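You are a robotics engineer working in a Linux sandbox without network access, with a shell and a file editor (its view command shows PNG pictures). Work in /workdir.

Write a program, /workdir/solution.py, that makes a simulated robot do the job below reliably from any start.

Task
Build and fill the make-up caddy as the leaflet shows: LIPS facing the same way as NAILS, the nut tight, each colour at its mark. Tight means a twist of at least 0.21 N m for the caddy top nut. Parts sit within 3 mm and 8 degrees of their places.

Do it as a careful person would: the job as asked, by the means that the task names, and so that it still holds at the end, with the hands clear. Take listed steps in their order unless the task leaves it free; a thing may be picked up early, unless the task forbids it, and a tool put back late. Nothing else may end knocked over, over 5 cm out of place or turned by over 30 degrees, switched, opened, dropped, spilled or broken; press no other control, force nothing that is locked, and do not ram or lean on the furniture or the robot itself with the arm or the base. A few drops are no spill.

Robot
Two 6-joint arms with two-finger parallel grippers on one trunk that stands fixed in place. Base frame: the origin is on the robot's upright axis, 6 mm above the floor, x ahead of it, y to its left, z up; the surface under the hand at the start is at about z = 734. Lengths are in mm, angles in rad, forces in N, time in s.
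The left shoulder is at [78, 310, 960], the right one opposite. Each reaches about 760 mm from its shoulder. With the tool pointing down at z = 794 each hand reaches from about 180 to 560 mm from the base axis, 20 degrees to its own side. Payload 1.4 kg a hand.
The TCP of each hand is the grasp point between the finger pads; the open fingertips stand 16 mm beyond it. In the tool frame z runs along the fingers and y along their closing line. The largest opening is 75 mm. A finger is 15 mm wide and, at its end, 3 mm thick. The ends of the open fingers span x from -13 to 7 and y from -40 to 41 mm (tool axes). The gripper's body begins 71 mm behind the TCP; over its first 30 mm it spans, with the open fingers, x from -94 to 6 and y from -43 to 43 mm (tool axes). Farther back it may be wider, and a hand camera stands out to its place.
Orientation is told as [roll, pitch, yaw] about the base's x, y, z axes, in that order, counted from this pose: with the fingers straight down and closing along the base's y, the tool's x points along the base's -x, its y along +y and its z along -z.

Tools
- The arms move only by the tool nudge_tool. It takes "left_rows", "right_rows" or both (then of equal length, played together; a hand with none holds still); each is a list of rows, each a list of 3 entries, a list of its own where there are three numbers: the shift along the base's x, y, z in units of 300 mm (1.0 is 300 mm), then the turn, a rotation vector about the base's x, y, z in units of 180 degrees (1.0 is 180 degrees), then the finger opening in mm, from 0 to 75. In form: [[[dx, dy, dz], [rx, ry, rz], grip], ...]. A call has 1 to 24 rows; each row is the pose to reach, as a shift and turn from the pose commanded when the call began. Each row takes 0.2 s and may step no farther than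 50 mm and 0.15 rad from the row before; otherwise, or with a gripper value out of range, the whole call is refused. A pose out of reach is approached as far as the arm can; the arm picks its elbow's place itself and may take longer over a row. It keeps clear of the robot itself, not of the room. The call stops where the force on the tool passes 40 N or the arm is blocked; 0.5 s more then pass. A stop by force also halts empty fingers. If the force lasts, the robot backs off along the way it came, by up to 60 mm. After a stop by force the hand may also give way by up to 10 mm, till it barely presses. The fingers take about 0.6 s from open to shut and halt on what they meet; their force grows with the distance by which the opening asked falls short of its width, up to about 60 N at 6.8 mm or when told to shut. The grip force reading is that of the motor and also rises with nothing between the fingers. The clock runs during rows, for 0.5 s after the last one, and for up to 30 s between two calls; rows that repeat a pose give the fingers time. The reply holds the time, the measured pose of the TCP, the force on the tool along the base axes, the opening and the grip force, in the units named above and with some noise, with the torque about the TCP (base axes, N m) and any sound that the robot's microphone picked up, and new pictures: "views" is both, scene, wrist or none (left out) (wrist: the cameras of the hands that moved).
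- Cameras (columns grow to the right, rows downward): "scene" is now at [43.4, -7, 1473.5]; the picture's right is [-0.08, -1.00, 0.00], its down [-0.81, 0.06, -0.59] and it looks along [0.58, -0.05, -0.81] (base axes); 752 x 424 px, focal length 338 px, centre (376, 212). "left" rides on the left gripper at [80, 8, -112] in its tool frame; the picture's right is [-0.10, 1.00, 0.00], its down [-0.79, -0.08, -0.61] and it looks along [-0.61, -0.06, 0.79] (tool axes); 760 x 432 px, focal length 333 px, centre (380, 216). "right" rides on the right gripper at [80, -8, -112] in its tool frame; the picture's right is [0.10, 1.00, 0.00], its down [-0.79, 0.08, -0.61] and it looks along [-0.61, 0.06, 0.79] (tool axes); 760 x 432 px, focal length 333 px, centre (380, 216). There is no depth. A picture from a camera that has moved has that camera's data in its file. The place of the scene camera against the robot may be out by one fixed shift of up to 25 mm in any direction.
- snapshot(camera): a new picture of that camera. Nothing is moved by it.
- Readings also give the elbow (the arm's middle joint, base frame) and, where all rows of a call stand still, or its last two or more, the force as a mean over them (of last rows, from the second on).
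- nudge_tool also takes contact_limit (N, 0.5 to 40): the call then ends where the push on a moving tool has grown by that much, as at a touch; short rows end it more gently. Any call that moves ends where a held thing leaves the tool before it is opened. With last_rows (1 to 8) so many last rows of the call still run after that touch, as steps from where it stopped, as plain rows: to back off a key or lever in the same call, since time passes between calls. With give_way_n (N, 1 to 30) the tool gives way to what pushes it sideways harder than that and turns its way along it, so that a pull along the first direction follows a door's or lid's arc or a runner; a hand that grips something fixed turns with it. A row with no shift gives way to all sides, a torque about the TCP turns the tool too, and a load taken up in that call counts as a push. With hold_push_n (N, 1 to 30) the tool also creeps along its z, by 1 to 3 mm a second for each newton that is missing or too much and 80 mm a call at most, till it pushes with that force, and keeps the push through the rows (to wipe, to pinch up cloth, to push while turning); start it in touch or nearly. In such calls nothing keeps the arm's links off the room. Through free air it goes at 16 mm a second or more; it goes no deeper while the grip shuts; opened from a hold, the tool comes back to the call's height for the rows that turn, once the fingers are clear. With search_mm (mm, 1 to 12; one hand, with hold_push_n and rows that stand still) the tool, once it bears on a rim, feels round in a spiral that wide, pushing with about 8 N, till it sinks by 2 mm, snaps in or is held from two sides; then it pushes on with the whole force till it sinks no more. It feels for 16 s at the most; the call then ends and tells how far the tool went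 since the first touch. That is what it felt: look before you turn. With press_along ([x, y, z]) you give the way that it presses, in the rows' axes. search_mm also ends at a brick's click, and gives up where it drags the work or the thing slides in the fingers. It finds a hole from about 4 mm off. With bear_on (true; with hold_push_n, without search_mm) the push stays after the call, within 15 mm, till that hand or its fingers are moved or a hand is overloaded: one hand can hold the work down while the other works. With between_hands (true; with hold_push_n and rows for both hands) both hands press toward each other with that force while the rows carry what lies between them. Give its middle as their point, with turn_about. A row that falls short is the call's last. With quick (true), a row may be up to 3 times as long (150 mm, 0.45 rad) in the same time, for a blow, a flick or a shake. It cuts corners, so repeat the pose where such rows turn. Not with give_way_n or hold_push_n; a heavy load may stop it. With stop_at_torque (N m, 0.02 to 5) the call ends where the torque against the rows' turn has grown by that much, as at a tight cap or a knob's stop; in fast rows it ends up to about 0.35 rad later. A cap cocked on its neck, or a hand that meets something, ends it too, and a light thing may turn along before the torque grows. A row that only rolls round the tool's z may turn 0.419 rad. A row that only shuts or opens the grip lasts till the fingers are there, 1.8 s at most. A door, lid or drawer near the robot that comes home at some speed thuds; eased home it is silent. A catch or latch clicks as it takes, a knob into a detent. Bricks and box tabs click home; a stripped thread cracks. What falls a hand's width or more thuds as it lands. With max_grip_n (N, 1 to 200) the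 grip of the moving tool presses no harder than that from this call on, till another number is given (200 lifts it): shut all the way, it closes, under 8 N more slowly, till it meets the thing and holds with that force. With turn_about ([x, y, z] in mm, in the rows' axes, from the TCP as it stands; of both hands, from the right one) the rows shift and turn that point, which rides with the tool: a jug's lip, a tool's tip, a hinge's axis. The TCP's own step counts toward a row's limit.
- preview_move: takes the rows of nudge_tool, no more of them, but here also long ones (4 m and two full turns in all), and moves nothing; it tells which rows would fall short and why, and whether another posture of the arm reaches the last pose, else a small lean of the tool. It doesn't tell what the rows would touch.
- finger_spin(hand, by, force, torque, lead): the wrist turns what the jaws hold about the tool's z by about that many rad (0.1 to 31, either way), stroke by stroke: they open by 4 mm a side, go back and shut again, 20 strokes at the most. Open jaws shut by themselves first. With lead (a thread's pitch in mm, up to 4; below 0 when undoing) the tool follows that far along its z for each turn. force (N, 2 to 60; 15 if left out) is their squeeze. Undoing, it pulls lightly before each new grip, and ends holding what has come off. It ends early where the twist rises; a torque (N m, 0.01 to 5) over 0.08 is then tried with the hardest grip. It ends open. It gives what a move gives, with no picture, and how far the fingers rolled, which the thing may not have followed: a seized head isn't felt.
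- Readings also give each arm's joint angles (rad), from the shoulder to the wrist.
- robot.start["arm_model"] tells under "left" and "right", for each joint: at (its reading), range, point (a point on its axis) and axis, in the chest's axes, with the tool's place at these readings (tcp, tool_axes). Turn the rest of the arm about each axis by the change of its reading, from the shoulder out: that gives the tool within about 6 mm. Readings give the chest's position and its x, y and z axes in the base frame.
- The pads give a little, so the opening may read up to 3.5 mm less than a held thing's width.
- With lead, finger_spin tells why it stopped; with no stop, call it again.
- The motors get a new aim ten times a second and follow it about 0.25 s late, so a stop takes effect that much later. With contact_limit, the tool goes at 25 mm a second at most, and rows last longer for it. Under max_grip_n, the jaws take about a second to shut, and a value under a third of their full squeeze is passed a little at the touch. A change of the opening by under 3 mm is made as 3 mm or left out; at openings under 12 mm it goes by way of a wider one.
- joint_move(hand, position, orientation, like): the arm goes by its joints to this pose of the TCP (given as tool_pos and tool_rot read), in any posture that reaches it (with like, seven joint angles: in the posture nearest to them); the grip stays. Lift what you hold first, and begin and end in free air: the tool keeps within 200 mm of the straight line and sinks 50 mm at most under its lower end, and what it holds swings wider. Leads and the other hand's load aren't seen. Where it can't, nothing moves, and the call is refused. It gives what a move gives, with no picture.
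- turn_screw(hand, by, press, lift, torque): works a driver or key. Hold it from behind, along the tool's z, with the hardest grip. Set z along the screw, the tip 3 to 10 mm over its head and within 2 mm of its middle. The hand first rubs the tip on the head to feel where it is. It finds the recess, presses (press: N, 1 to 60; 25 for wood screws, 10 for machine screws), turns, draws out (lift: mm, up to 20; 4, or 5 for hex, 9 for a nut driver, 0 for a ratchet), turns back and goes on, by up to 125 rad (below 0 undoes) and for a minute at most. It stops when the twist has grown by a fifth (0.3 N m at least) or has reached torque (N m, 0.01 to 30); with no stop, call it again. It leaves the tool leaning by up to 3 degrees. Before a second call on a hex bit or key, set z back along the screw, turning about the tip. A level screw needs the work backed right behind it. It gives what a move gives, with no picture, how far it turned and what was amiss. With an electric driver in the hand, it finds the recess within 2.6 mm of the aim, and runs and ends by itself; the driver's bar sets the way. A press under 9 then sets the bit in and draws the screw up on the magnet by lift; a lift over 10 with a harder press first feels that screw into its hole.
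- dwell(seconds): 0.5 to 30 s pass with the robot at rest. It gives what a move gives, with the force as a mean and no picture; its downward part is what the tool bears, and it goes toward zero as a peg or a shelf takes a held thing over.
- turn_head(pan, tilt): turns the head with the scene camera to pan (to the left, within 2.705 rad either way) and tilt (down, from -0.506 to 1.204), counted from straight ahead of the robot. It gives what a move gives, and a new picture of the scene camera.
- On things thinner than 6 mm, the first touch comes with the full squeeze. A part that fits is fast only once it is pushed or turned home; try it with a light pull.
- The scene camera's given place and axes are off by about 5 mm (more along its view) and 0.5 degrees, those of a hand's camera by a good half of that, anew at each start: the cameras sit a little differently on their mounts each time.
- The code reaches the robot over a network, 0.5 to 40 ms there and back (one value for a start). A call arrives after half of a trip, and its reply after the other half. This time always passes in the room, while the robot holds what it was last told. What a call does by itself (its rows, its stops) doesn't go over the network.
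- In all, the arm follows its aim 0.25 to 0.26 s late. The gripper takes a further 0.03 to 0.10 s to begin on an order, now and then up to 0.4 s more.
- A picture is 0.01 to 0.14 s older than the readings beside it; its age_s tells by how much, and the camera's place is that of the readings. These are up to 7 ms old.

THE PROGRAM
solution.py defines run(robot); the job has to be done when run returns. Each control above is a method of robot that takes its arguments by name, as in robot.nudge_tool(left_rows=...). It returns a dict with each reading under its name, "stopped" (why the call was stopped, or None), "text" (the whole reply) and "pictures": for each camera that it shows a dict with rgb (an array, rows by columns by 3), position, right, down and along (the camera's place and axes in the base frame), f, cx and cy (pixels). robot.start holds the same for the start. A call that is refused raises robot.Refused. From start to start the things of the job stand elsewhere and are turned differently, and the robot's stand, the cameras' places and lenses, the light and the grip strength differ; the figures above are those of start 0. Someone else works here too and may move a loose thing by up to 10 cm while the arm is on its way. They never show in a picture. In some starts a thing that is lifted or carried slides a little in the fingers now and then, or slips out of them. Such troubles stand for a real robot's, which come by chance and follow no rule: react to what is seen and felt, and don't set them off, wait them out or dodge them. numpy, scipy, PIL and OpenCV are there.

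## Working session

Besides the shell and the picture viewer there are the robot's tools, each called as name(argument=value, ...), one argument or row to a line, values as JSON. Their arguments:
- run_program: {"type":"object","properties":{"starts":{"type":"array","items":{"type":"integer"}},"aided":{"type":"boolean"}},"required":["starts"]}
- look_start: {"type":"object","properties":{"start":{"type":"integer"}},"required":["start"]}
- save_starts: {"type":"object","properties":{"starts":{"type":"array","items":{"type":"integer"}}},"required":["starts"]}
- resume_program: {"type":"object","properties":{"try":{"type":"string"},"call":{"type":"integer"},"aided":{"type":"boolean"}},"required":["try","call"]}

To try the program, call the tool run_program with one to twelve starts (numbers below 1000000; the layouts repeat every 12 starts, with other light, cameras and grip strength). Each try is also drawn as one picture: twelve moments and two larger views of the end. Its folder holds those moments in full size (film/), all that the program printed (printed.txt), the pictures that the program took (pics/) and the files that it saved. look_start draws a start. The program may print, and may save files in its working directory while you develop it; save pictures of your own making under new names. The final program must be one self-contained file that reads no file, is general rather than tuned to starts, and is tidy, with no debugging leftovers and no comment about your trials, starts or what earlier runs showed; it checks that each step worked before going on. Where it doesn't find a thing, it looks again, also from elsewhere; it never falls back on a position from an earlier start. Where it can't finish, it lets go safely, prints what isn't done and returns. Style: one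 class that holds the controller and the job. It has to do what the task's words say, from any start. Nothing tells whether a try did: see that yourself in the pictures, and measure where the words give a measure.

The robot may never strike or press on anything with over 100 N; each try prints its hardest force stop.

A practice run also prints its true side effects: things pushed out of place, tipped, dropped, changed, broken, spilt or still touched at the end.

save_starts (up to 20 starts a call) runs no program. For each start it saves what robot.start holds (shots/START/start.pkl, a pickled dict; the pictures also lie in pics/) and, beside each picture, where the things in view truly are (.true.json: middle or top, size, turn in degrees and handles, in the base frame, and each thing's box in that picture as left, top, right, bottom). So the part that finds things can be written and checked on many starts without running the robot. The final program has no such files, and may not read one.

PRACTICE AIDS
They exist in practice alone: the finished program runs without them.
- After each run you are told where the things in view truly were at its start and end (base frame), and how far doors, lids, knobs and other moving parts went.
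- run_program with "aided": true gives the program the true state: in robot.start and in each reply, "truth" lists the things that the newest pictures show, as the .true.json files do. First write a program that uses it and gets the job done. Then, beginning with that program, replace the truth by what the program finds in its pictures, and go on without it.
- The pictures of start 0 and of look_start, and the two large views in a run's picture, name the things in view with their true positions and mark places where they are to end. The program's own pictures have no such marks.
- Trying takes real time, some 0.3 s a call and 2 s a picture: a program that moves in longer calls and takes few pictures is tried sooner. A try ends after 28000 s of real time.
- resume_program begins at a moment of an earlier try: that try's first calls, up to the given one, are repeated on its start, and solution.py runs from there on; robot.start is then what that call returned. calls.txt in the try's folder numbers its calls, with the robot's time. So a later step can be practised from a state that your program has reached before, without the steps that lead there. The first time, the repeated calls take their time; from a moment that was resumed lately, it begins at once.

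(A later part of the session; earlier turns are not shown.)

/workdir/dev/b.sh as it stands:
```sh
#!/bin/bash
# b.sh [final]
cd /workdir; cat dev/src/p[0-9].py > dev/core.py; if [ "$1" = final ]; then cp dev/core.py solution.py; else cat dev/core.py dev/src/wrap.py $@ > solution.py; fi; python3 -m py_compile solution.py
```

run_program(
  starts=[72,73,74,75,76,77,78,79,80,81,82,83],
  aided=true,
)

```text
start 72: the program ran to its end; ended at 100 s after 60 calls; force stops 0; side effects: mc base is still touched; picture: runs/023_start72/film.png
truly, at the start (base frame, mm): caddy base middle [544.0, -30.0, 808.0], turned -16.0 degrees; caddy divider middle [478.0, 287.0, 795.0], turned -93.0 degrees; caddy divider middle [513.0, 286.0, 795.0], turned -93.0 degrees; caddy divider middle [548.0, 284.0, 795.0], turned -93.0 degrees; caddy divider middle [583.0, 283.0, 795.0], turned -93.0 degrees; teal nail varnish middle [584.0, -369.0, 789.0], turned -83.0 degrees; yellow nail varnish middle [586.0, -269.0, 789.0], turned -103.0 degrees; blue nail varnish middle [633.0, -420.0, 789.0], turned -76.0 degrees; green nail varnish middle [635.0, -320.0, 789.0], turned -96.0 degrees; caddy top tier middle [720.0, 246.0, 773.0], turned 9.0 degrees; beige square lipstick middle [510.0, -342.0, 789.0], turned -91.0 degrees; pink square lipstick middle [448.0, -406.0, 789.0], turned -91.0 degrees; orange square lipstick middle [511.0, -277.0, 789.0], turned -91.0 degrees; red square lipstick middle [450.0, -341.0, 789.0], turned -91.0 degrees; purple square lipstick middle [508.0, -407.0, 789.0], turned -91.0 degrees; brown square lipstick middle [451.0, -276.0, 789.0], turned -91.0 degrees
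truly, at the end (base frame, mm): caddy base middle [539.0, -33.0, 808.0], turned -17.0 degrees; caddy divider middle [478.0, 287.0, 795.0], turned -93.0 degrees; caddy divider middle [513.0, 286.0, 795.0], turned -93.0 degrees; caddy divider middle [548.0, 284.0, 795.0], turned -93.0 degrees; caddy divider middle [583.0, 283.0, 795.0], turned -93.0 degrees; teal nail varnish middle [584.0, -369.0, 789.0], turned -83.0 degrees; yellow nail varnish middle [586.0, -269.0, 789.0], turned -103.0 degrees; caddy top tier middle [720.0, 246.0, 773.0], turned 9.0 degrees; beige square lipstick middle [510.0, -342.0, 789.0], turned -91.0 degrees; orange square lipstick middle [511.0, -277.0, 789.0], turned -91.0 degrees; red square lipstick middle [450.0, -341.0, 789.0], turned -91.0 degrees; brown square lipstick middle [451.0, -276.0, 789.0], turned -91.0 degrees; caddy top nut middle [523.0, 185.0, 765.0], turned -93.0 degrees; caddy leaflet middle [820.0, -56.0, 879.0], turned -94.0 degrees; divider tray middle [586.0, 242.0, 756.0], turned -93.0 degrees; make-up tray middle [540.0, -343.0, 755.0], turned -91.0 degrees
Traceback (most recent call last):
  File "solution.py", line 2225, in run
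    try: d.run()
         ~~~~~^^
  File "solution.py", line 2153, in run
    self.bring_base()
    ~~~~~~~~~~~~~~~^^
  File "solution.py", line 1758, in bring_base
    self.slide_base([pose] + [shift(*point - pose[:2, 3]) @ pose for point in route])
    ~~~~~~~~~~~~~~~^^^^^^^^^^^^^^^^^^^^^^^^^^^^^^^^^^^^^^^^^^^^^^^^^^^^^^^^^^^^^^^^^^
  File "solution.py", line 1735, in slide_base
    if aim is None or not self.work(arm, goal[:3, 3], [(aim, force, 5)], twist=pull[2]):
                          ~~~~~~~~~^^^^^^^^^^^^^^^^^^^^^^^^^^^^^^^^^^^^^^^^^^^^^^^^^^^^
  File "solution.py", line 2233, in f
    before and before(s, *a, **k); r = getattr(CaddyBuilder, name)(s, *a, **k); after and after(s, r, *a, **k); return r
                                                                                          ~~~~~^^^^^^^^^^^^^^^
TypeError: <lambda>() got an unexpected keyword argument 'twist'

start 73: the program ran to its end; ended at 103 s after 64 calls; force stops 0; side effects: mc base is still touched; picture: runs/023_start73/film.png
truly, at the start (base frame, mm): caddy base middle [490.0, -249.0, 806.0], turned -79.0 degrees; caddy divider middle [450.0, 95.0, 793.0], turned -101.0 degrees; caddy divider middle [484.0, 88.0, 793.0], turned -101.0 degrees; caddy divider middle [519.0, 81.0, 793.0], turned -101.0 degrees; caddy divider middle [553.0, 75.0, 793.0], turned -101.0 degrees; teal nail varnish middle [446.0, -558.0, 787.0], turned -100.0 degrees; yellow nail varnish middle [478.0, -463.0, 787.0], turned -120.0 degrees; blue nail varnish middle [478.0, -621.0, 787.0], turned -93.0 degrees; green nail varnish middle [510.0, -527.0, 787.0], turned -113.0 degrees; caddy top tier middle [667.0, 134.0, 771.0], turned 110.0 degrees; beige square lipstick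 middle [383.0, -511.0, 787.0], turned -108.0 degrees; pink square lipstick middle [306.0, -553.0, 787.0], turned -108.0 degrees; orange square lipstick middle [404.0, -449.0, 787.0], turned -108.0 degrees; red square lipstick middle [326.0, -492.0, 787.0], turned -108.0 degrees; purple square lipstick middle [363.0, -572.0, 787.0], turned -108.0 degrees; brown square lipstick middle [347.0, -430.0, 787.0], turned -108.0 degrees
truly, at the end (base frame, mm): caddy base middle [484.0, -248.0, 806.0], turned -80.0 degrees; caddy divider middle [450.0, 95.0, 793.0], turned -101.0 degrees; caddy divider middle [484.0, 88.0, 793.0], turned -101.0 degrees; caddy divider middle [519.0, 81.0, 793.0], turned -101.0 degrees; caddy divider middle [553.0, 75.0, 793.0], turned -101.0 degrees; yellow nail varnish middle [478.0, -463.0, 787.0], turned -120.0 degrees; green nail varnish middle [510.0, -527.0, 787.0], turned -113.0 degrees; caddy top tier middle [667.0, 134.0, 771.0], turned 110.0 degrees; beige square lipstick middle [383.0, -511.0, 787.0], turned -108.0 degrees; orange square lipstick middle [404.0, -449.0, 787.0], turned -108.0 degrees; red square lipstick middle [326.0, -492.0, 787.0], turned -108.0 degrees; brown square lipstick middle [347.0, -430.0, 787.0], turned -108.0 degrees; caddy top nut middle [480.0, -13.0, 763.0], turned -101.0 degrees; caddy leaflet middle [719.0, -360.0, 877.0], turned -104.0 degrees; make-up tray middle [412.0, -520.0, 753.0], turned -108.0 degrees; divider tray middle [550.0, 35.0, 754.0], turned -101.0 degrees
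Traceback (most recent call last):
  File "solution.py", line 2225, in run
    try: d.run()
         ~~~~~^^
  File "solution.py", line 2153, in run
    self.bring_base()
    ~~~~~~~~~~~~~~~^^
  File "solution.py", line 1758, in bring_base
    self.slide_base([pose] + [shift(*point - pose[:2, 3]) @ pose for point in route])
    ~~~~~~~~~~~~~~~^^^^^^^^^^^^^^^^^^^^^^^^^^^^^^^^^^^^^^^^^^^^^^^^^^^^^^^^^^^^^^^^^^
  File "solution.py", line 1735, in slide_base
    if aim is None or not self.work(arm, goal[:3, 3], [(aim, force, 5)], twist=pull[2]):
                          ~~~~~~~~~^^^^^^^^^^^^^^^^^^^^^^^^^^^^^^^^^^^^^^^^^^^^^^^^^^^^
  File "solution.py", line 2233, in f
    before and before(s, *a, **k); r = getattr(CaddyBuilder, name)(s, *a, **k); after and after(s, r, *a, **k); return r
                                                                                          ~~~~~^^^^^^^^^^^^^^^
TypeError: <lambda>() got an unexpected keyword argument 'twist'

start 74: the program ran to its end; ended at 107 s after 63 calls; force stops 0; side effects: mc base is still touched; picture: runs/023_start74/film.png
truly, at the start (base frame, mm): caddy base middle [492.0, 21.0, 811.0], turned -158.0 degrees; caddy divider middle [388.0, 367.0, 798.0], turned -84.0 degrees; caddy divider middle [423.0, 370.0, 798.0], turned -84.0 degrees; caddy divider middle [458.0, 374.0, 798.0], turned -84.0 degrees; caddy divider middle [493.0, 378.0, 798.0], turned -84.0 degrees; teal nail varnish middle [634.0, -260.0, 792.0], turned -76.0 degrees; yellow nail varnish middle [624.0, -161.0, 792.0], turned -96.0 degrees; blue nail varnish middle [688.0, -305.0, 792.0], turned -69.0 degrees; green nail varnish middle [678.0, -205.0, 792.0], turned -89.0 degrees; caddy top tier middle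 [580.0, 343.0, 776.0], turned -99.0 degrees; beige square lipstick middle [557.0, -242.0, 792.0], turned -84.0 degrees; pink square lipstick middle [503.0, -313.0, 792.0], turned -84.0 degrees; orange square lipstick middle [550.0, -178.0, 792.0], turned -84.0 degrees; red square lipstick middle [497.0, -248.0, 792.0], turned -84.0 degrees; purple square lipstick middle [563.0, -307.0, 792.0], turned -84.0 degrees; brown square lipstick middle [490.0, -184.0, 792.0], turned -84.0 degrees
truly, at the end (base frame, mm): caddy base middle [483.0, 18.0, 811.0], turned -158.0 degrees; caddy divider middle [388.0, 367.0, 798.0], turned -84.0 degrees; caddy divider middle [423.0, 370.0, 798.0], turned -84.0 degrees; caddy divider middle [458.0, 374.0, 798.0], turned -84.0 degrees; caddy divider middle [493.0, 378.0, 798.0], turned -84.0 degrees; teal nail varnish middle [634.0, -260.0, 792.0], turned -76.0 degrees; yellow nail varnish middle [624.0, -161.0, 792.0], turned -96.0 degrees; blue nail varnish middle [688.0, -305.0, 792.0], turned -69.0 degrees; green nail varnish middle [678.0, -205.0, 792.0], turned -89.0 degrees; caddy top tier middle [580.0, 343.0, 776.0], turned -99.0 degrees; beige square lipstick middle [557.0, -242.0, 792.0], turned -84.0 degrees; pink square lipstick middle [503.0, -313.0, 792.0], turned -84.0 degrees; orange square lipstick middle [550.0, -178.0, 792.0], turned -84.0 degrees; red square lipstick middle [497.0, -248.0, 792.0], turned -84.0 degrees; purple square lipstick middle [563.0, -307.0, 792.0], turned -84.0 degrees; brown square lipstick middle [490.0, -184.0, 792.0], turned -84.0 degrees
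Traceback (most recent call last):
  File "solution.py", line 2225, in run
    try: d.run()
         ~~~~~^^
  File "solution.py", line 2153, in run
    self.bring_base()
    ~~~~~~~~~~~~~~~^^
  File "solution.py", line 1758, in bring_base
    self.slide_base([pose] + [shift(*point - pose[:2, 3]) @ pose for point in route])
    ~~~~~~~~~~~~~~~^^^^^^^^^^^^^^^^^^^^^^^^^^^^^^^^^^^^^^^^^^^^^^^^^^^^^^^^^^^^^^^^^^
  File "solution.py", line 1735, in slide_base
    if aim is None or not self.work(arm, goal[:3, 3], [(aim, force, 5)], twist=pull[2]):
                          ~~~~~~~~~^^^^^^^^^^^^^^^^^^^^^^^^^^^^^^^^^^^^^^^^^^^^^^^^^^^^
  File "solution.py", line 2233, in f
    before and before(s, *a, **k); r = getattr(CaddyBuilder, name)(s, *a, **k); after and after(s, r, *a, **k); return r
                                                                                          ~~~~~^^^^^^^^^^^^^^^
TypeError: <lambda>() got an unexpected keyword argument 'twist'

start 75: the program ran to its end; ended at 133 s after 76 calls; force stops 0; side effects: mc base is still touched; picture: runs/023_start75/film.png
truly, at the start (base frame, mm): caddy base middle [494.0, -63.0, 811.0], turned -97.0 degrees; caddy divider middle [480.0, 280.0, 797.0], turned -93.0 degrees; caddy divider middle [515.0, 278.0, 797.0], turned -93.0 degrees; caddy divider middle [550.0, 276.0, 797.0], turned -93.0 degrees; caddy divider middle [585.0, 275.0, 797.0], turned -93.0 degrees; teal nail varnish middle [555.0, -355.0, 792.0], turned -82.0 degrees; yellow nail varnish middle [555.0, -255.0, 792.0], turned -102.0 degrees; blue nail varnish middle [605.0, -405.0, 792.0], turned -75.0 degrees; green nail varnish middle [605.0, -305.0, 792.0], turned -95.0 degrees; caddy top tier middle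 [683.0, 308.0, 776.0], turned -43.0 degrees; beige square lipstick middle [480.0, -329.0, 792.0], turned -90.0 degrees; pink square lipstick middle [420.0, -394.0, 792.0], turned -90.0 degrees; orange square lipstick middle [480.0, -264.0, 792.0], turned -90.0 degrees; red square lipstick middle [420.0, -329.0, 792.0], turned -90.0 degrees; purple square lipstick middle [480.0, -394.0, 792.0], turned -90.0 degrees; brown square lipstick middle [420.0, -264.0, 792.0], turned -90.0 degrees
truly, at the end (base frame, mm): caddy base middle [487.0, -58.0, 812.0], turned -96.0 degrees; caddy divider middle [480.0, 280.0, 797.0], turned -93.0 degrees; caddy divider middle [515.0, 278.0, 797.0], turned -93.0 degrees; caddy divider middle [550.0, 276.0, 797.0], turned -93.0 degrees; teal nail varnish middle [555.0, -355.0, 792.0], turned -82.0 degrees; yellow nail varnish middle [555.0, -255.0, 792.0], turned -102.0 degrees; blue nail varnish middle [605.0, -405.0, 792.0], turned -75.0 degrees; green nail varnish middle [605.0, -305.0, 792.0], turned -95.0 degrees; caddy top tier middle [683.0, 308.0, 776.0], turned -43.0 degrees; beige square lipstick middle [480.0, -329.0, 792.0], turned -90.0 degrees; pink square lipstick middle [420.0, -394.0, 792.0], turned -90.0 degrees; orange square lipstick middle [480.0, -264.0, 792.0], turned -90.0 degrees; red square lipstick middle [420.0, -329.0, 792.0], turned -90.0 degrees; purple square lipstick middle [480.0, -394.0, 792.0], turned -90.0 degrees; brown square lipstick middle [420.0, -264.0, 792.0], turned -90.0 degrees; caddy top nut middle [525.0, 177.0, 768.0], turned -93.0 degrees
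Traceback (most recent call last):
  File "solution.py", line 2225, in run
    try: d.run()
         ~~~~~^^
  File "solution.py", line 2153, in run
    self.bring_base()
    ~~~~~~~~~~~~~~~^^
  File "solution.py", line 1758, in bring_base
    self.slide_base([pose] + [shift(*point - pose[:2, 3]) @ pose for point in route])
    ~~~~~~~~~~~~~~~^^^^^^^^^^^^^^^^^^^^^^^^^^^^^^^^^^^^^^^^^^^^^^^^^^^^^^^^^^^^^^^^^^
  File "solution.py", line 1735, in slide_base
    if aim is None or not self.work(arm, goal[:3, 3], [(aim, force, 5)], twist=pull[2]):
                          ~~~~~~~~~^^^^^^^^^^^^^^^^^^^^^^^^^^^^^^^^^^^^^^^^^^^^^^^^^^^^
  File "solution.py", line 2233, in f
    before and before(s, *a, **k); r = getattr(CaddyBuilder, name)(s, *a, **k); after and after(s, r, *a, **k); return r
                                                                                          ~~~~~^^^^^^^^^^^^^^^
TypeError: <lambda>() got an unexpected keyword argument 'twist'

start 76: the program ran to its end; ended at 100 s after 57 calls; force stops 0; side effects: mc base is still touched; picture: runs/023_start76/film.png
truly, at the start (base frame, mm): caddy base middle [505.0, -37.0, 805.0], turned -107.0 degrees; caddy divider middle [406.0, 276.0, 791.0], turned -83.0 degrees; caddy divider middle [441.0, 280.0, 791.0], turned -83.0 degrees; caddy divider middle [476.0, 284.0, 791.0], turned -83.0 degrees; caddy divider middle [511.0, 288.0, 791.0], turned -83.0 degrees; teal nail varnish middle [632.0, -347.0, 785.0], turned -77.0 degrees; yellow nail varnish middle [623.0, -247.0, 785.0], turned -97.0 degrees; blue nail varnish middle [686.0, -392.0, 785.0], turned -70.0 degrees; green nail varnish middle [677.0, -293.0, 785.0], turned -90.0 degrees; caddy top tier middle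 [622.0, 367.0, 769.0], turned 28.0 degrees; beige square lipstick middle [555.0, -329.0, 785.0], turned -85.0 degrees; pink square lipstick middle [501.0, -399.0, 785.0], turned -85.0 degrees; orange square lipstick middle [549.0, -264.0, 785.0], turned -85.0 degrees; red square lipstick middle [495.0, -334.0, 785.0], turned -85.0 degrees; purple square lipstick middle [561.0, -394.0, 785.0], turned -85.0 degrees; brown square lipstick middle [489.0, -270.0, 785.0], turned -85.0 degrees
truly, at the end (base frame, mm): caddy base middle [494.0, -42.0, 805.0], turned -109.0 degrees; caddy divider middle [406.0, 276.0, 791.0], turned -83.0 degrees; caddy divider middle [441.0, 280.0, 791.0], turned -83.0 degrees; caddy divider middle [476.0, 284.0, 791.0], turned -83.0 degrees; caddy divider middle [511.0, 288.0, 791.0], turned -83.0 degrees; yellow nail varnish middle [623.0, -247.0, 785.0], turned -97.0 degrees; blue nail varnish middle [686.0, -392.0, 785.0], turned -70.0 degrees; green nail varnish middle [677.0, -293.0, 785.0], turned -90.0 degrees; caddy top tier middle [622.0, 367.0, 769.0], turned 28.0 degrees; red square lipstick middle [495.0, -334.0, 785.0], turned -85.0 degrees; brown square lipstick middle [489.0, -270.0, 785.0], turned -85.0 degrees; caddy top nut middle [468.0, 182.0, 761.0], turned -83.0 degrees; divider tray middle [520.0, 248.0, 752.0], turned -83.0 degrees; make-up tray middle [585.0, -326.0, 751.0], turned -85.0 degrees; caddy leaflet middle [806.0, -17.0, 875.0], turned -85.0 degrees
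Traceback (most recent call last):
  File "solution.py", line 2225, in run
    try: d.run()
         ~~~~~^^
  File "solution.py", line 2153, in run
    self.bring_base()
    ~~~~~~~~~~~~~~~^^
  File "solution.py", line 1758, in bring_base
    self.slide_base([pose] + [shift(*point - pose[:2, 3]) @ pose for point in route])
    ~~~~~~~~~~~~~~~^^^^^^^^^^^^^^^^^^^^^^^^^^^^^^^^^^^^^^^^^^^^^^^^^^^^^^^^^^^^^^^^^^
  File "solution.py", line 1735, in slide_base
    if aim is None or not self.work(arm, goal[:3, 3], [(aim, force, 5)], twist=pull[2]):
                          ~~~~~~~~~^^^^^^^^^^^^^^^^^^^^^^^^^^^^^^^^^^^^^^^^^^^^^^^^^^^^
  File "solution.py", line 2233, in f
    before and before(s, *a, **k); r = getattr(CaddyBuilder, name)(s, *a, **k); after and after(s, r, *a, **k); return r
                                                                                          ~~~~~^^^^^^^^^^^^^^^
TypeError: <lambda>() got an unexpected keyword argument 'twist'

start 77: the program ran to its end; ended at 132 s after 79 calls; force stops 0; side effects: mc base is still touched; picture: runs/023_start77/film.png
truly, at the start (base frame, mm): caddy base middle [476.0, 44.0, 807.0], turned 135.0 degrees; caddy divider middle [434.0, 359.0, 793.0], turned -88.0 degrees; caddy divider middle [469.0, 361.0, 793.0], turned -88.0 degrees; caddy divider middle [504.0, 362.0, 793.0], turned -88.0 degrees; caddy divider middle [539.0, 364.0, 793.0], turned -88.0 degrees; teal nail varnish middle [608.0, -267.0, 788.0], turned -79.0 degrees; yellow nail varnish middle [603.0, -167.0, 788.0], turned -99.0 degrees; blue nail varnish middle [661.0, -314.0, 788.0], turned -72.0 degrees; green nail varnish middle [655.0, -214.0, 788.0], turned -92.0 degrees; caddy top tier middle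 [628.0, 403.0, 772.0], turned 57.0 degrees; beige square lipstick middle [532.0, -246.0, 788.0], turned -87.0 degrees; pink square lipstick middle [475.0, -314.0, 788.0], turned -87.0 degrees; orange square lipstick middle [529.0, -181.0, 788.0], turned -87.0 degrees; red square lipstick middle [472.0, -249.0, 788.0], turned -87.0 degrees; purple square lipstick middle [535.0, -311.0, 788.0], turned -87.0 degrees; brown square lipstick middle [469.0, -184.0, 788.0], turned -87.0 degrees
truly, at the end (base frame, mm): caddy base middle [466.0, 39.0, 807.0], turned 134.0 degrees; caddy divider middle [434.0, 359.0, 793.0], turned -88.0 degrees; caddy divider middle [469.0, 361.0, 793.0], turned -88.0 degrees; caddy divider middle [504.0, 362.0, 793.0], turned -88.0 degrees; caddy divider middle [539.0, 364.0, 793.0], turned -88.0 degrees; teal nail varnish middle [608.0, -267.0, 788.0], turned -79.0 degrees; yellow nail varnish middle [603.0, -167.0, 788.0], turned -99.0 degrees; blue nail varnish middle [661.0, -314.0, 788.0], turned -72.0 degrees; green nail varnish middle [655.0, -214.0, 788.0], turned -92.0 degrees; caddy top tier middle [628.0, 403.0, 772.0], turned 57.0 degrees; caddy top nut middle [488.0, 261.0, 764.0], turned -88.0 degrees; make-up tray middle [562.0, -244.0, 754.0], turned -87.0 degrees; divider tray middle [545.0, 324.0, 755.0], turned -88.0 degrees; caddy leaflet middle [824.0, 59.0, 878.0], turned -88.0 degrees
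Traceback (most recent call last):
  File "solution.py", line 2225, in run
    try: d.run()
         ~~~~~^^
  File "solution.py", line 2153, in run
    self.bring_base()
    ~~~~~~~~~~~~~~~^^
  File "solution.py", line 1758, in bring_base
    self.slide_base([pose] + [shift(*point - pose[:2, 3]) @ pose for point in route])
    ~~~~~~~~~~~~~~~^^^^^^^^^^^^^^^^^^^^^^^^^^^^^^^^^^^^^^^^^^^^^^^^^^^^^^^^^^^^^^^^^^
  File "solution.py", line 1735, in slide_base
    if aim is None or not self.work(arm, goal[:3, 3], [(aim, force, 5)], twist=pull[2]):
                          ~~~~~~~~~^^^^^^^^^^^^^^^^^^^^^^^^^^^^^^^^^^^^^^^^^^^^^^^^^^^^
  File "solution.py", line 2233, in f
    before and before(s, *a, **k); r = getattr(CaddyBuilder, name)(s, *a, **k); after and after(s, r, *a, **k); return r
                                                                                          ~~~~~^^^^^^^^^^^^^^^
TypeError: <lambda>() got an unexpected keyword argument 'twist'

start 78: the program ran to its end; ended at 108 s after 61 calls; force stops 0; side effects: mc base is still touched; picture: runs/023_start78/film.png
truly, at the start (base frame, mm): caddy base middle [544.0, -52.0, 805.0], turned -106.0 degrees; caddy divider middle [465.0, 296.0, 791.0], turned -93.0 degrees; caddy divider middle [500.0, 295.0, 791.0], turned -93.0 degrees; caddy divider middle [535.0, 293.0, 791.0], turned -93.0 degrees; caddy divider middle [570.0, 291.0, 791.0], turned -93.0 degrees; teal nail varnish middle [572.0, -353.0, 786.0], turned -78.0 degrees; yellow nail varnish middle [565.0, -253.0, 786.0], turned -98.0 degrees; blue nail varnish middle [625.0, -399.0, 786.0], turned -71.0 degrees; green nail varnish middle [618.0, -299.0, 786.0], turned -91.0 degrees; caddy top tier middle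 [684.0, 343.0, 770.0], turned -120.0 degrees; beige square lipstick middle [495.0, -333.0, 786.0], turned -86.0 degrees; pink square lipstick middle [440.0, -402.0, 786.0], turned -86.0 degrees; orange square lipstick middle [491.0, -268.0, 786.0], turned -86.0 degrees; red square lipstick middle [435.0, -337.0, 786.0], turned -86.0 degrees; purple square lipstick middle [500.0, -398.0, 786.0], turned -86.0 degrees; brown square lipstick middle [431.0, -272.0, 786.0], turned -86.0 degrees
truly, at the end (base frame, mm): caddy base middle [536.0, -55.0, 805.0], turned -107.0 degrees; caddy divider middle [465.0, 296.0, 791.0], turned -93.0 degrees; caddy divider middle [500.0, 295.0, 791.0], turned -93.0 degrees; caddy divider middle [535.0, 293.0, 791.0], turned -93.0 degrees; caddy divider middle [570.0, 291.0, 791.0], turned -93.0 degrees; teal nail varnish middle [572.0, -353.0, 786.0], turned -78.0 degrees; yellow nail varnish middle [565.0, -253.0, 786.0], turned -98.0 degrees; green nail varnish middle [618.0, -299.0, 786.0], turned -91.0 degrees; caddy top tier middle [684.0, 343.0, 770.0], turned -120.0 degrees; beige square lipstick middle [495.0, -333.0, 786.0], turned -86.0 degrees; orange square lipstick middle [491.0, -268.0, 786.0], turned -86.0 degrees; red square lipstick middle [435.0, -337.0, 786.0], turned -86.0 degrees; brown square lipstick middle [431.0, -272.0, 786.0], turned -86.0 degrees; caddy top nut middle [510.0, 194.0, 762.0], turned -93.0 degrees; caddy leaflet middle [814.0, -69.0, 875.0], turned -94.0 degrees; make-up tray middle [525.0, -331.0, 752.0], turned -86.0 degrees
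Traceback (most recent call last):
  File "solution.py", line 2225, in run
    try: d.run()
         ~~~~~^^
  File "solution.py", line 2153, in run
    self.bring_base()
    ~~~~~~~~~~~~~~~^^
  File "solution.py", line 1758, in bring_base
    self.slide_base([pose] + [shift(*point - pose[:2, 3]) @ pose for point in route])
    ~~~~~~~~~~~~~~~^^^^^^^^^^^^^^^^^^^^^^^^^^^^^^^^^^^^^^^^^^^^^^^^^^^^^^^^^^^^^^^^^^
  File "solution.py", line 1735, in slide_base
    if aim is None or not self.work(arm, goal[:3, 3], [(aim, force, 5)], twist=pull[2]):
                          ~~~~~~~~~^^^^^^^^^^^^^^^^^^^^^^^^^^^^^^^^^^^^^^^^^^^^^^^^^^^^
  File "solution.py", line 2233, in f
    before and before(s, *a, **k); r = getattr(CaddyBuilder, name)(s, *a, **k); after and after(s, r, *a, **k); return r
                                                                                          ~~~~~^^^^^^^^^^^^^^^
TypeError: <lambda>() got an unexpected keyword argument 'twist'

start 79: the program ran to its end; ended at 109 s after 63 calls; force stops 0; side effects: mc base is still touched; picture: runs/023_start79/film.png
truly, at the start (base frame, mm): caddy base middle [539.0, -39.0, 799.0], turned 28.0 degrees; caddy divider middle [387.0, 303.0, 785.0], turned -83.0 degrees; caddy divider middle [422.0, 307.0, 785.0], turned -83.0 degrees; caddy divider middle [457.0, 311.0, 785.0], turned -83.0 degrees; caddy divider middle [491.0, 316.0, 785.0], turned -83.0 degrees; teal nail varnish middle [598.0, -332.0, 780.0], turned -74.0 degrees; yellow nail varnish middle [584.0, -233.0, 780.0], turned -94.0 degrees; blue nail varnish middle [654.0, -375.0, 780.0], turned -67.0 degrees; green nail varnish middle [640.0, -276.0, 780.0], turned -87.0 degrees; caddy top tier middle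 [582.0, 344.0, 764.0], turned -146.0 degrees; beige square lipstick middle [520.0, -318.0, 780.0], turned -82.0 degrees; pink square lipstick middle [469.0, -390.0, 780.0], turned -82.0 degrees; orange square lipstick middle [511.0, -253.0, 780.0], turned -82.0 degrees; red square lipstick middle [461.0, -326.0, 780.0], turned -82.0 degrees; purple square lipstick middle [529.0, -382.0, 780.0], turned -82.0 degrees; brown square lipstick middle [452.0, -261.0, 780.0], turned -82.0 degrees
truly, at the end (base frame, mm): caddy base middle [531.0, -32.0, 799.0], turned 29.0 degrees; caddy divider middle [387.0, 303.0, 785.0], turned -83.0 degrees; caddy divider middle [457.0, 311.0, 785.0], turned -83.0 degrees; caddy divider middle [491.0, 316.0, 785.0], turned -83.0 degrees; teal nail varnish middle [598.0, -332.0, 780.0], turned -74.0 degrees; yellow nail varnish middle [584.0, -233.0, 780.0], turned -94.0 degrees; blue nail varnish middle [654.0, -375.0, 780.0], turned -67.0 degrees; green nail varnish middle [640.0, -276.0, 780.0], turned -87.0 degrees; caddy top tier middle [582.0, 344.0, 764.0], turned -146.0 degrees; beige square lipstick middle [520.0, -318.0, 780.0], turned -82.0 degrees; pink square lipstick middle [469.0, -390.0, 780.0], turned -82.0 degrees; orange square lipstick middle [511.0, -253.0, 780.0], turned -82.0 degrees; red square lipstick middle [461.0, -326.0, 780.0], turned -82.0 degrees; purple square lipstick middle [529.0, -382.0, 780.0], turned -82.0 degrees; brown square lipstick middle [452.0, -261.0, 780.0], turned -82.0 degrees; caddy top nut middle [449.0, 210.0, 756.0], turned -83.0 degrees
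Traceback (most recent call last):
  File "solution.py", line 2225, in run
    try: d.run()
         ~~~~~^^
  File "solution.py", line 2153, in run
    self.bring_base()
    ~~~~~~~~~~~~~~~^^
  File "solution.py", line 1758, in bring_base
    self.slide_base([pose] + [shift(*point - pose[:2, 3]) @ pose for point in route])
    ~~~~~~~~~~~~~~~^^^^^^^^^^^^^^^^^^^^^^^^^^^^^^^^^^^^^^^^^^^^^^^^^^^^^^^^^^^^^^^^^^
  File "solution.py", line 1735, in slide_base
    if aim is None or not self.work(arm, goal[:3, 3], [(aim, force, 5)], twist=pull[2]):
                          ~~~~~~~~~^^^^^^^^^^^^^^^^^^^^^^^^^^^^^^^^^^^^^^^^^^^^^^^^^^^^
  File "solution.py", line 2233, in f
    before and before(s, *a, **k); r = getattr(CaddyBuilder, name)(s, *a, **k); after and after(s, r, *a, **k); return r
                                                                                          ~~~~~^^^^^^^^^^^^^^^
TypeError: <lambda>() got an unexpected keyword argument 'twist'

start 80: the program ran to its end; ended at 103 s after 60 calls; force stops 0; side effects: mc base is still touched; picture: runs/023_start80/film.png
truly, at the start (base frame, mm): caddy base middle [484.0, -96.0, 800.0], turned 124.0 degrees; caddy divider middle [442.0, 240.0, 786.0], turned -88.0 degrees; caddy divider middle [477.0, 241.0, 786.0], turned -88.0 degrees; caddy divider middle [512.0, 243.0, 786.0], turned -88.0 degrees; caddy divider middle [547.0, 244.0, 786.0], turned -88.0 degrees; teal nail varnish middle [605.0, -402.0, 781.0], turned -83.0 degrees; yellow nail varnish middle [607.0, -302.0, 781.0], turned -103.0 degrees; blue nail varnish middle [654.0, -453.0, 781.0], turned -76.0 degrees; green nail varnish middle [656.0, -353.0, 781.0], turned -96.0 degrees; caddy top tier middle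 [692.0, 198.0, 765.0], turned -179.0 degrees; beige square lipstick middle [531.0, -376.0, 781.0], turned -91.0 degrees; pink square lipstick middle [469.0, -439.0, 781.0], turned -91.0 degrees; orange square lipstick middle [532.0, -311.0, 781.0], turned -91.0 degrees; red square lipstick middle [471.0, -374.0, 781.0], turned -91.0 degrees; purple square lipstick middle [529.0, -441.0, 781.0], turned -91.0 degrees; brown square lipstick middle [472.0, -309.0, 781.0], turned -91.0 degrees
truly, at the end (base frame, mm): caddy base middle [475.0, -90.0, 800.0], turned 125.0 degrees; caddy divider middle [442.0, 240.0, 786.0], turned -88.0 degrees; caddy divider middle [477.0, 241.0, 786.0], turned -88.0 degrees; teal nail varnish middle [605.0, -402.0, 781.0], turned -83.0 degrees; yellow nail varnish middle [607.0, -302.0, 781.0], turned -103.0 degrees; blue nail varnish middle [654.0, -453.0, 781.0], turned -76.0 degrees; green nail varnish middle [656.0, -353.0, 781.0], turned -96.0 degrees; caddy top tier middle [692.0, 198.0, 765.0], turned -179.0 degrees; beige square lipstick middle [531.0, -376.0, 781.0], turned -91.0 degrees; pink square lipstick middle [469.0, -439.0, 781.0], turned -91.0 degrees; orange square lipstick middle [532.0, -311.0, 781.0], turned -91.0 degrees; red square lipstick middle [471.0, -374.0, 781.0], turned -91.0 degrees; purple square lipstick middle [529.0, -441.0, 781.0], turned -91.0 degrees; brown square lipstick middle [472.0, -309.0, 781.0], turned -91.0 degrees; caddy top nut middle [496.0, 142.0, 757.0], turned -88.0 degrees; make-up tray middle [561.0, -376.0, 747.0], turned -91.0 degrees
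Traceback (most recent call last):
  File "solution.py", line 2225, in run
    try: d.run()
         ~~~~~^^
  File "solution.py", line 2153, in run
    self.bring_base()
    ~~~~~~~~~~~~~~~^^
  File "solution.py", line 1758, in bring_base
    self.slide_base([pose] + [shift(*point - pose[:2, 3]) @ pose for point in route])
    ~~~~~~~~~~~~~~~^^^^^^^^^^^^^^^^^^^^^^^^^^^^^^^^^^^^^^^^^^^^^^^^^^^^^^^^^^^^^^^^^^
  File "solution.py", line 1735, in slide_base
    if aim is None or not self.work(arm, goal[:3, 3], [(aim, force, 5)], twist=pull[2]):
                          ~~~~~~~~~^^^^^^^^^^^^^^^^^^^^^^^^^^^^^^^^^^^^^^^^^^^^^^^^^^^^
  File "solution.py", line 2233, in f
    before and before(s, *a, **k); r = getattr(CaddyBuilder, name)(s, *a, **k); after and after(s, r, *a, **k); return r
                                                                                          ~~~~~^^^^^^^^^^^^^^^
TypeError: <lambda>() got an unexpected keyword argument 'twist'

start 81: the program ran to its end; ended at 107 s after 61 calls; force stops 0; side effects: mc base is still touched; picture: runs/023_start81/film.png
truly, at the start (base frame, mm): caddy base middle [494.0, -59.0, 796.0], turned 109.0 degrees; caddy divider middle [343.0, 286.0, 783.0], turned -69.0 degrees; caddy divider middle [376.0, 299.0, 783.0], turned -69.0 degrees; caddy divider middle [409.0, 311.0, 783.0], turned -69.0 degrees; caddy divider middle [441.0, 324.0, 783.0], turned -69.0 degrees; teal nail varnish middle [643.0, -309.0, 777.0], turned -70.0 degrees; yellow nail varnish middle [623.0, -211.0, 777.0], turned -90.0 degrees; blue nail varnish middle [702.0, -347.0, 777.0], turned -63.0 degrees; green nail varnish middle [682.0, -249.0, 777.0], turned -83.0 degrees; caddy top tier middle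 [574.0, 205.0, 761.0], turned 14.0 degrees; beige square lipstick middle [565.0, -300.0, 777.0], turned -78.0 degrees; pink square lipstick middle [519.0, -375.0, 777.0], turned -78.0 degrees; orange square lipstick middle [551.0, -236.0, 777.0], turned -78.0 degrees; red square lipstick middle [506.0, -312.0, 777.0], turned -78.0 degrees; purple square lipstick middle [578.0, -363.0, 777.0], turned -78.0 degrees; brown square lipstick middle [493.0, -248.0, 777.0], turned -78.0 degrees
truly, at the end (base frame, mm): caddy base middle [483.0, -52.0, 796.0], turned 110.0 degrees; caddy divider middle [343.0, 286.0, 783.0], turned -69.0 degrees; caddy divider middle [376.0, 299.0, 783.0], turned -69.0 degrees; caddy divider middle [409.0, 311.0, 783.0], turned -69.0 degrees; teal nail varnish middle [643.0, -309.0, 777.0], turned -70.0 degrees; yellow nail varnish middle [623.0, -211.0, 777.0], turned -90.0 degrees; blue nail varnish middle [702.0, -347.0, 777.0], turned -63.0 degrees; green nail varnish middle [682.0, -249.0, 777.0], turned -83.0 degrees; caddy top tier middle [574.0, 205.0, 761.0], turned 14.0 degrees; beige square lipstick middle [565.0, -300.0, 777.0], turned -78.0 degrees; pink square lipstick middle [519.0, -375.0, 777.0], turned -78.0 degrees; orange square lipstick middle [551.0, -236.0, 777.0], turned -78.0 degrees; red square lipstick middle [506.0, -312.0, 777.0], turned -78.0 degrees; purple square lipstick middle [578.0, -363.0, 777.0], turned -78.0 degrees; brown square lipstick middle [493.0, -248.0, 777.0], turned -78.0 degrees; caddy top nut middle [426.0, 211.0, 753.0], turned -69.0 degrees
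Traceback (most recent call last):
  File "solution.py", line 2225, in run
    try: d.run()
         ~~~~~^^
  File "solution.py", line 2153, in run
    self.bring_base()
    ~~~~~~~~~~~~~~~^^
  File "solution.py", line 1758, in bring_base
    self.slide_base([pose] + [shift(*point - pose[:2, 3]) @ pose for point in route])
    ~~~~~~~~~~~~~~~^^^^^^^^^^^^^^^^^^^^^^^^^^^^^^^^^^^^^^^^^^^^^^^^^^^^^^^^^^^^^^^^^^
  File "solution.py", line 1735, in slide_base
    if aim is None or not self.work(arm, goal[:3, 3], [(aim, force, 5)], twist=pull[2]):
                          ~~~~~~~~~^^^^^^^^^^^^^^^^^^^^^^^^^^^^^^^^^^^^^^^^^^^^^^^^^^^^
  File "solution.py", line 2233, in f
    before and before(s, *a, **k); r = getattr(CaddyBuilder, name)(s, *a, **k); after and after(s, r, *a, **k); return r
                                                                                          ~~~~~^^^^^^^^^^^^^^^
TypeError: <lambda>() got an unexpected keyword argument 'twist'

start 82: the program ran to its end; ended at 89 s after 56 calls; force stops 0; side effects: mc base is still touched; picture: runs/023_start82/film.png
truly, at the start (base frame, mm): caddy base middle [521.0, -185.0, 797.0], turned -1.0 degrees; caddy divider middle [441.0, 237.0, 783.0], turned -96.0 degrees; caddy divider middle [476.0, 234.0, 783.0], turned -96.0 degrees; caddy divider middle [510.0, 230.0, 783.0], turned -96.0 degrees; caddy divider middle [545.0, 227.0, 783.0], turned -96.0 degrees; teal nail varnish middle [542.0, -456.0, 778.0], turned -87.0 degrees; yellow nail varnish middle [551.0, -357.0, 778.0], turned -107.0 degrees; blue nail varnish middle [588.0, -510.0, 778.0], turned -80.0 degrees; green nail varnish middle [596.0, -411.0, 778.0], turned -100.0 degrees; caddy top tier middle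 [688.0, 189.0, 761.0], turned -178.0 degrees; beige square lipstick middle [469.0, -425.0, 778.0], turned -95.0 degrees; pink square lipstick middle [404.0, -484.0, 778.0], turned -95.0 degrees; orange square lipstick middle [475.0, -360.0, 778.0], turned -95.0 degrees; red square lipstick middle [410.0, -420.0, 778.0], turned -95.0 degrees; purple square lipstick middle [464.0, -490.0, 778.0], turned -95.0 degrees; brown square lipstick middle [415.0, -355.0, 778.0], turned -95.0 degrees
truly, at the end (base frame, mm): caddy base middle [518.0, -186.0, 800.0], turned -2.0 degrees; caddy divider middle [441.0, 237.0, 783.0], turned -96.0 degrees; caddy divider middle [476.0, 234.0, 783.0], turned -96.0 degrees; caddy divider middle [510.0, 230.0, 783.0], turned -96.0 degrees; caddy divider middle [545.0, 227.0, 783.0], turned -96.0 degrees; teal nail varnish middle [542.0, -456.0, 778.0], turned -87.0 degrees; yellow nail varnish middle [551.0, -357.0, 778.0], turned -107.0 degrees; green nail varnish middle [596.0, -411.0, 778.0], turned -100.0 degrees; caddy top tier middle [688.0, 189.0, 761.0], turned -178.0 degrees; beige square lipstick middle [469.0, -425.0, 778.0], turned -95.0 degrees; orange square lipstick middle [475.0, -360.0, 778.0], turned -95.0 degrees; red square lipstick middle [410.0, -420.0, 778.0], turned -95.0 degrees; brown square lipstick middle [415.0, -355.0, 778.0], turned -95.0 degrees; caddy top nut middle [480.0, 133.0, 754.0], turned -96.0 degrees; make-up tray middle [499.0, -427.0, 744.0], turned -95.0 degrees; caddy leaflet middle [775.0, -159.0, 868.0], turned -95.0 degrees
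Traceback (most recent call last):
  File "solution.py", line 2225, in run
    try: d.run()
         ~~~~~^^
  File "solution.py", line 2153, in run
    self.bring_base()
    ~~~~~~~~~~~~~~~^^
  File "solution.py", line 1758, in bring_base
    self.slide_base([pose] + [shift(*point - pose[:2, 3]) @ pose for point in route])
    ~~~~~~~~~~~~~~~^^^^^^^^^^^^^^^^^^^^^^^^^^^^^^^^^^^^^^^^^^^^^^^^^^^^^^^^^^^^^^^^^^
  File "solution.py", line 1735, in slide_base
    if aim is None or not self.work(arm, goal[:3, 3], [(aim, force, 5)], twist=pull[2]):
                          ~~~~~~~~~^^^^^^^^^^^^^^^^^^^^^^^^^^^^^^^^^^^^^^^^^^^^^^^^^^^^
  File "solution.py", line 2233, in f
    before and before(s, *a, **k); r = getattr(CaddyBuilder, name)(s, *a, **k); after and after(s, r, *a, **k); return r
                                                                                          ~~~~~^^^^^^^^^^^^^^^
TypeError: <lambda>() got an unexpected keyword argument 'twist'

start 83: the program ran to its end; ended at 101 s after 61 calls; force stops 0; side effects: mc base is still touched; picture: runs/023_start83/film.png
truly, at the start (base frame, mm): caddy base middle [508.0, 42.0, 801.0], turned -162.0 degrees; caddy divider middle [403.0, 356.0, 787.0], turned -85.0 degrees; caddy divider middle [438.0, 359.0, 787.0], turned -85.0 degrees; caddy divider middle [473.0, 361.0, 787.0], turned -85.0 degrees; caddy divider middle [508.0, 364.0, 787.0], turned -85.0 degrees; teal nail varnish middle [548.0, -287.0, 782.0], turned -79.0 degrees; yellow nail varnish middle [543.0, -187.0, 782.0], turned -99.0 degrees; blue nail varnish middle [600.0, -334.0, 782.0], turned -72.0 degrees; green nail varnish middle [595.0, -234.0, 782.0], turned -92.0 degrees; caddy top tier middle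 [603.0, 420.0, 766.0], turned 146.0 degrees; beige square lipstick middle [472.0, -265.0, 782.0], turned -87.0 degrees; pink square lipstick middle [415.0, -333.0, 782.0], turned -87.0 degrees; orange square lipstick middle [468.0, -201.0, 782.0], turned -87.0 degrees; red square lipstick middle [412.0, -268.0, 782.0], turned -87.0 degrees; purple square lipstick middle [475.0, -330.0, 782.0], turned -87.0 degrees; brown square lipstick middle [408.0, -204.0, 782.0], turned -87.0 degrees
truly, at the end (base frame, mm): caddy base middle [499.0, 46.0, 801.0], turned -161.0 degrees; caddy divider middle [403.0, 356.0, 787.0], turned -85.0 degrees; caddy divider middle [438.0, 359.0, 787.0], turned -85.0 degrees; caddy divider middle [473.0, 361.0, 787.0], turned -85.0 degrees; caddy divider middle [508.0, 364.0, 787.0], turned -85.0 degrees; teal nail varnish middle [548.0, -287.0, 782.0], turned -79.0 degrees; yellow nail varnish middle [543.0, -187.0, 782.0], turned -99.0 degrees; blue nail varnish middle [600.0, -334.0, 782.0], turned -72.0 degrees; green nail varnish middle [595.0, -234.0, 782.0], turned -92.0 degrees; beige square lipstick middle [472.0, -265.0, 782.0], turned -87.0 degrees; pink square lipstick middle [415.0, -333.0, 782.0], turned -87.0 degrees; orange square lipstick middle [468.0, -201.0, 782.0], turned -87.0 degrees; red square lipstick middle [412.0, -268.0, 782.0], turned -87.0 degrees; purple square lipstick middle [475.0, -330.0, 782.0], turned -87.0 degrees; brown square lipstick middle [408.0, -204.0, 782.0], turned -87.0 degrees; caddy top nut middle [461.0, 260.0, 758.0], turned -85.0 degrees
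Traceback (most recent call last):
  File "solution.py", line 2225, in run
    try: d.run()
         ~~~~~^^
  File "solution.py", line 2153, in run
    self.bring_base()
    ~~~~~~~~~~~~~~~^^
  File "solution.py", line 1758, in bring_base
    self.slide_base([pose] + [shift(*point - pose[:2, 3]) @ pose for point in route])
    ~~~~~~~~~~~~~~~^^^^^^^^^^^^^^^^^^^^^^^^^^^^^^^^^^^^^^^^^^^^^^^^^^^^^^^^^^^^^^^^^^
  File "solution.py", line 1735, in slide_base
    if aim is None or not self.work(arm, goal[:3, 3], [(aim, force, 5)], twist=pull[2]):
                          ~~~~~~~~~^^^^^^^^^^^^^^^^^^^^^^^^^^^^^^^^^^^^^^^^^^^^^^^^^^^^
  File "solution.py", line 2233, in f
    before and before(s, *a, **k); r = getattr(CaddyBuilder, name)(s, *a, **k); after and after(s, r, *a, **k); return r
                                                                                          ~~~~~^^^^^^^^^^^^^^^
TypeError: <lambda>() got an unexpected keyword argument 'twist'
```

```bash
cd /workdir; sed -i 's/5)\], twist=pull\[2\])/5)], pull[2])/' dev/src/p6.py; dev/b.sh; grep -n "pull\[2\]" solution.py; rm -rf runs/023_*/pics; df -h /workdir | tail -1
```

```text
1735:            if aim is None or not self.work(arm, goal[:3, 3], [(aim, force, 5)], pull[2]):
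/dev/vda        252G   11G   71G  14% /
```

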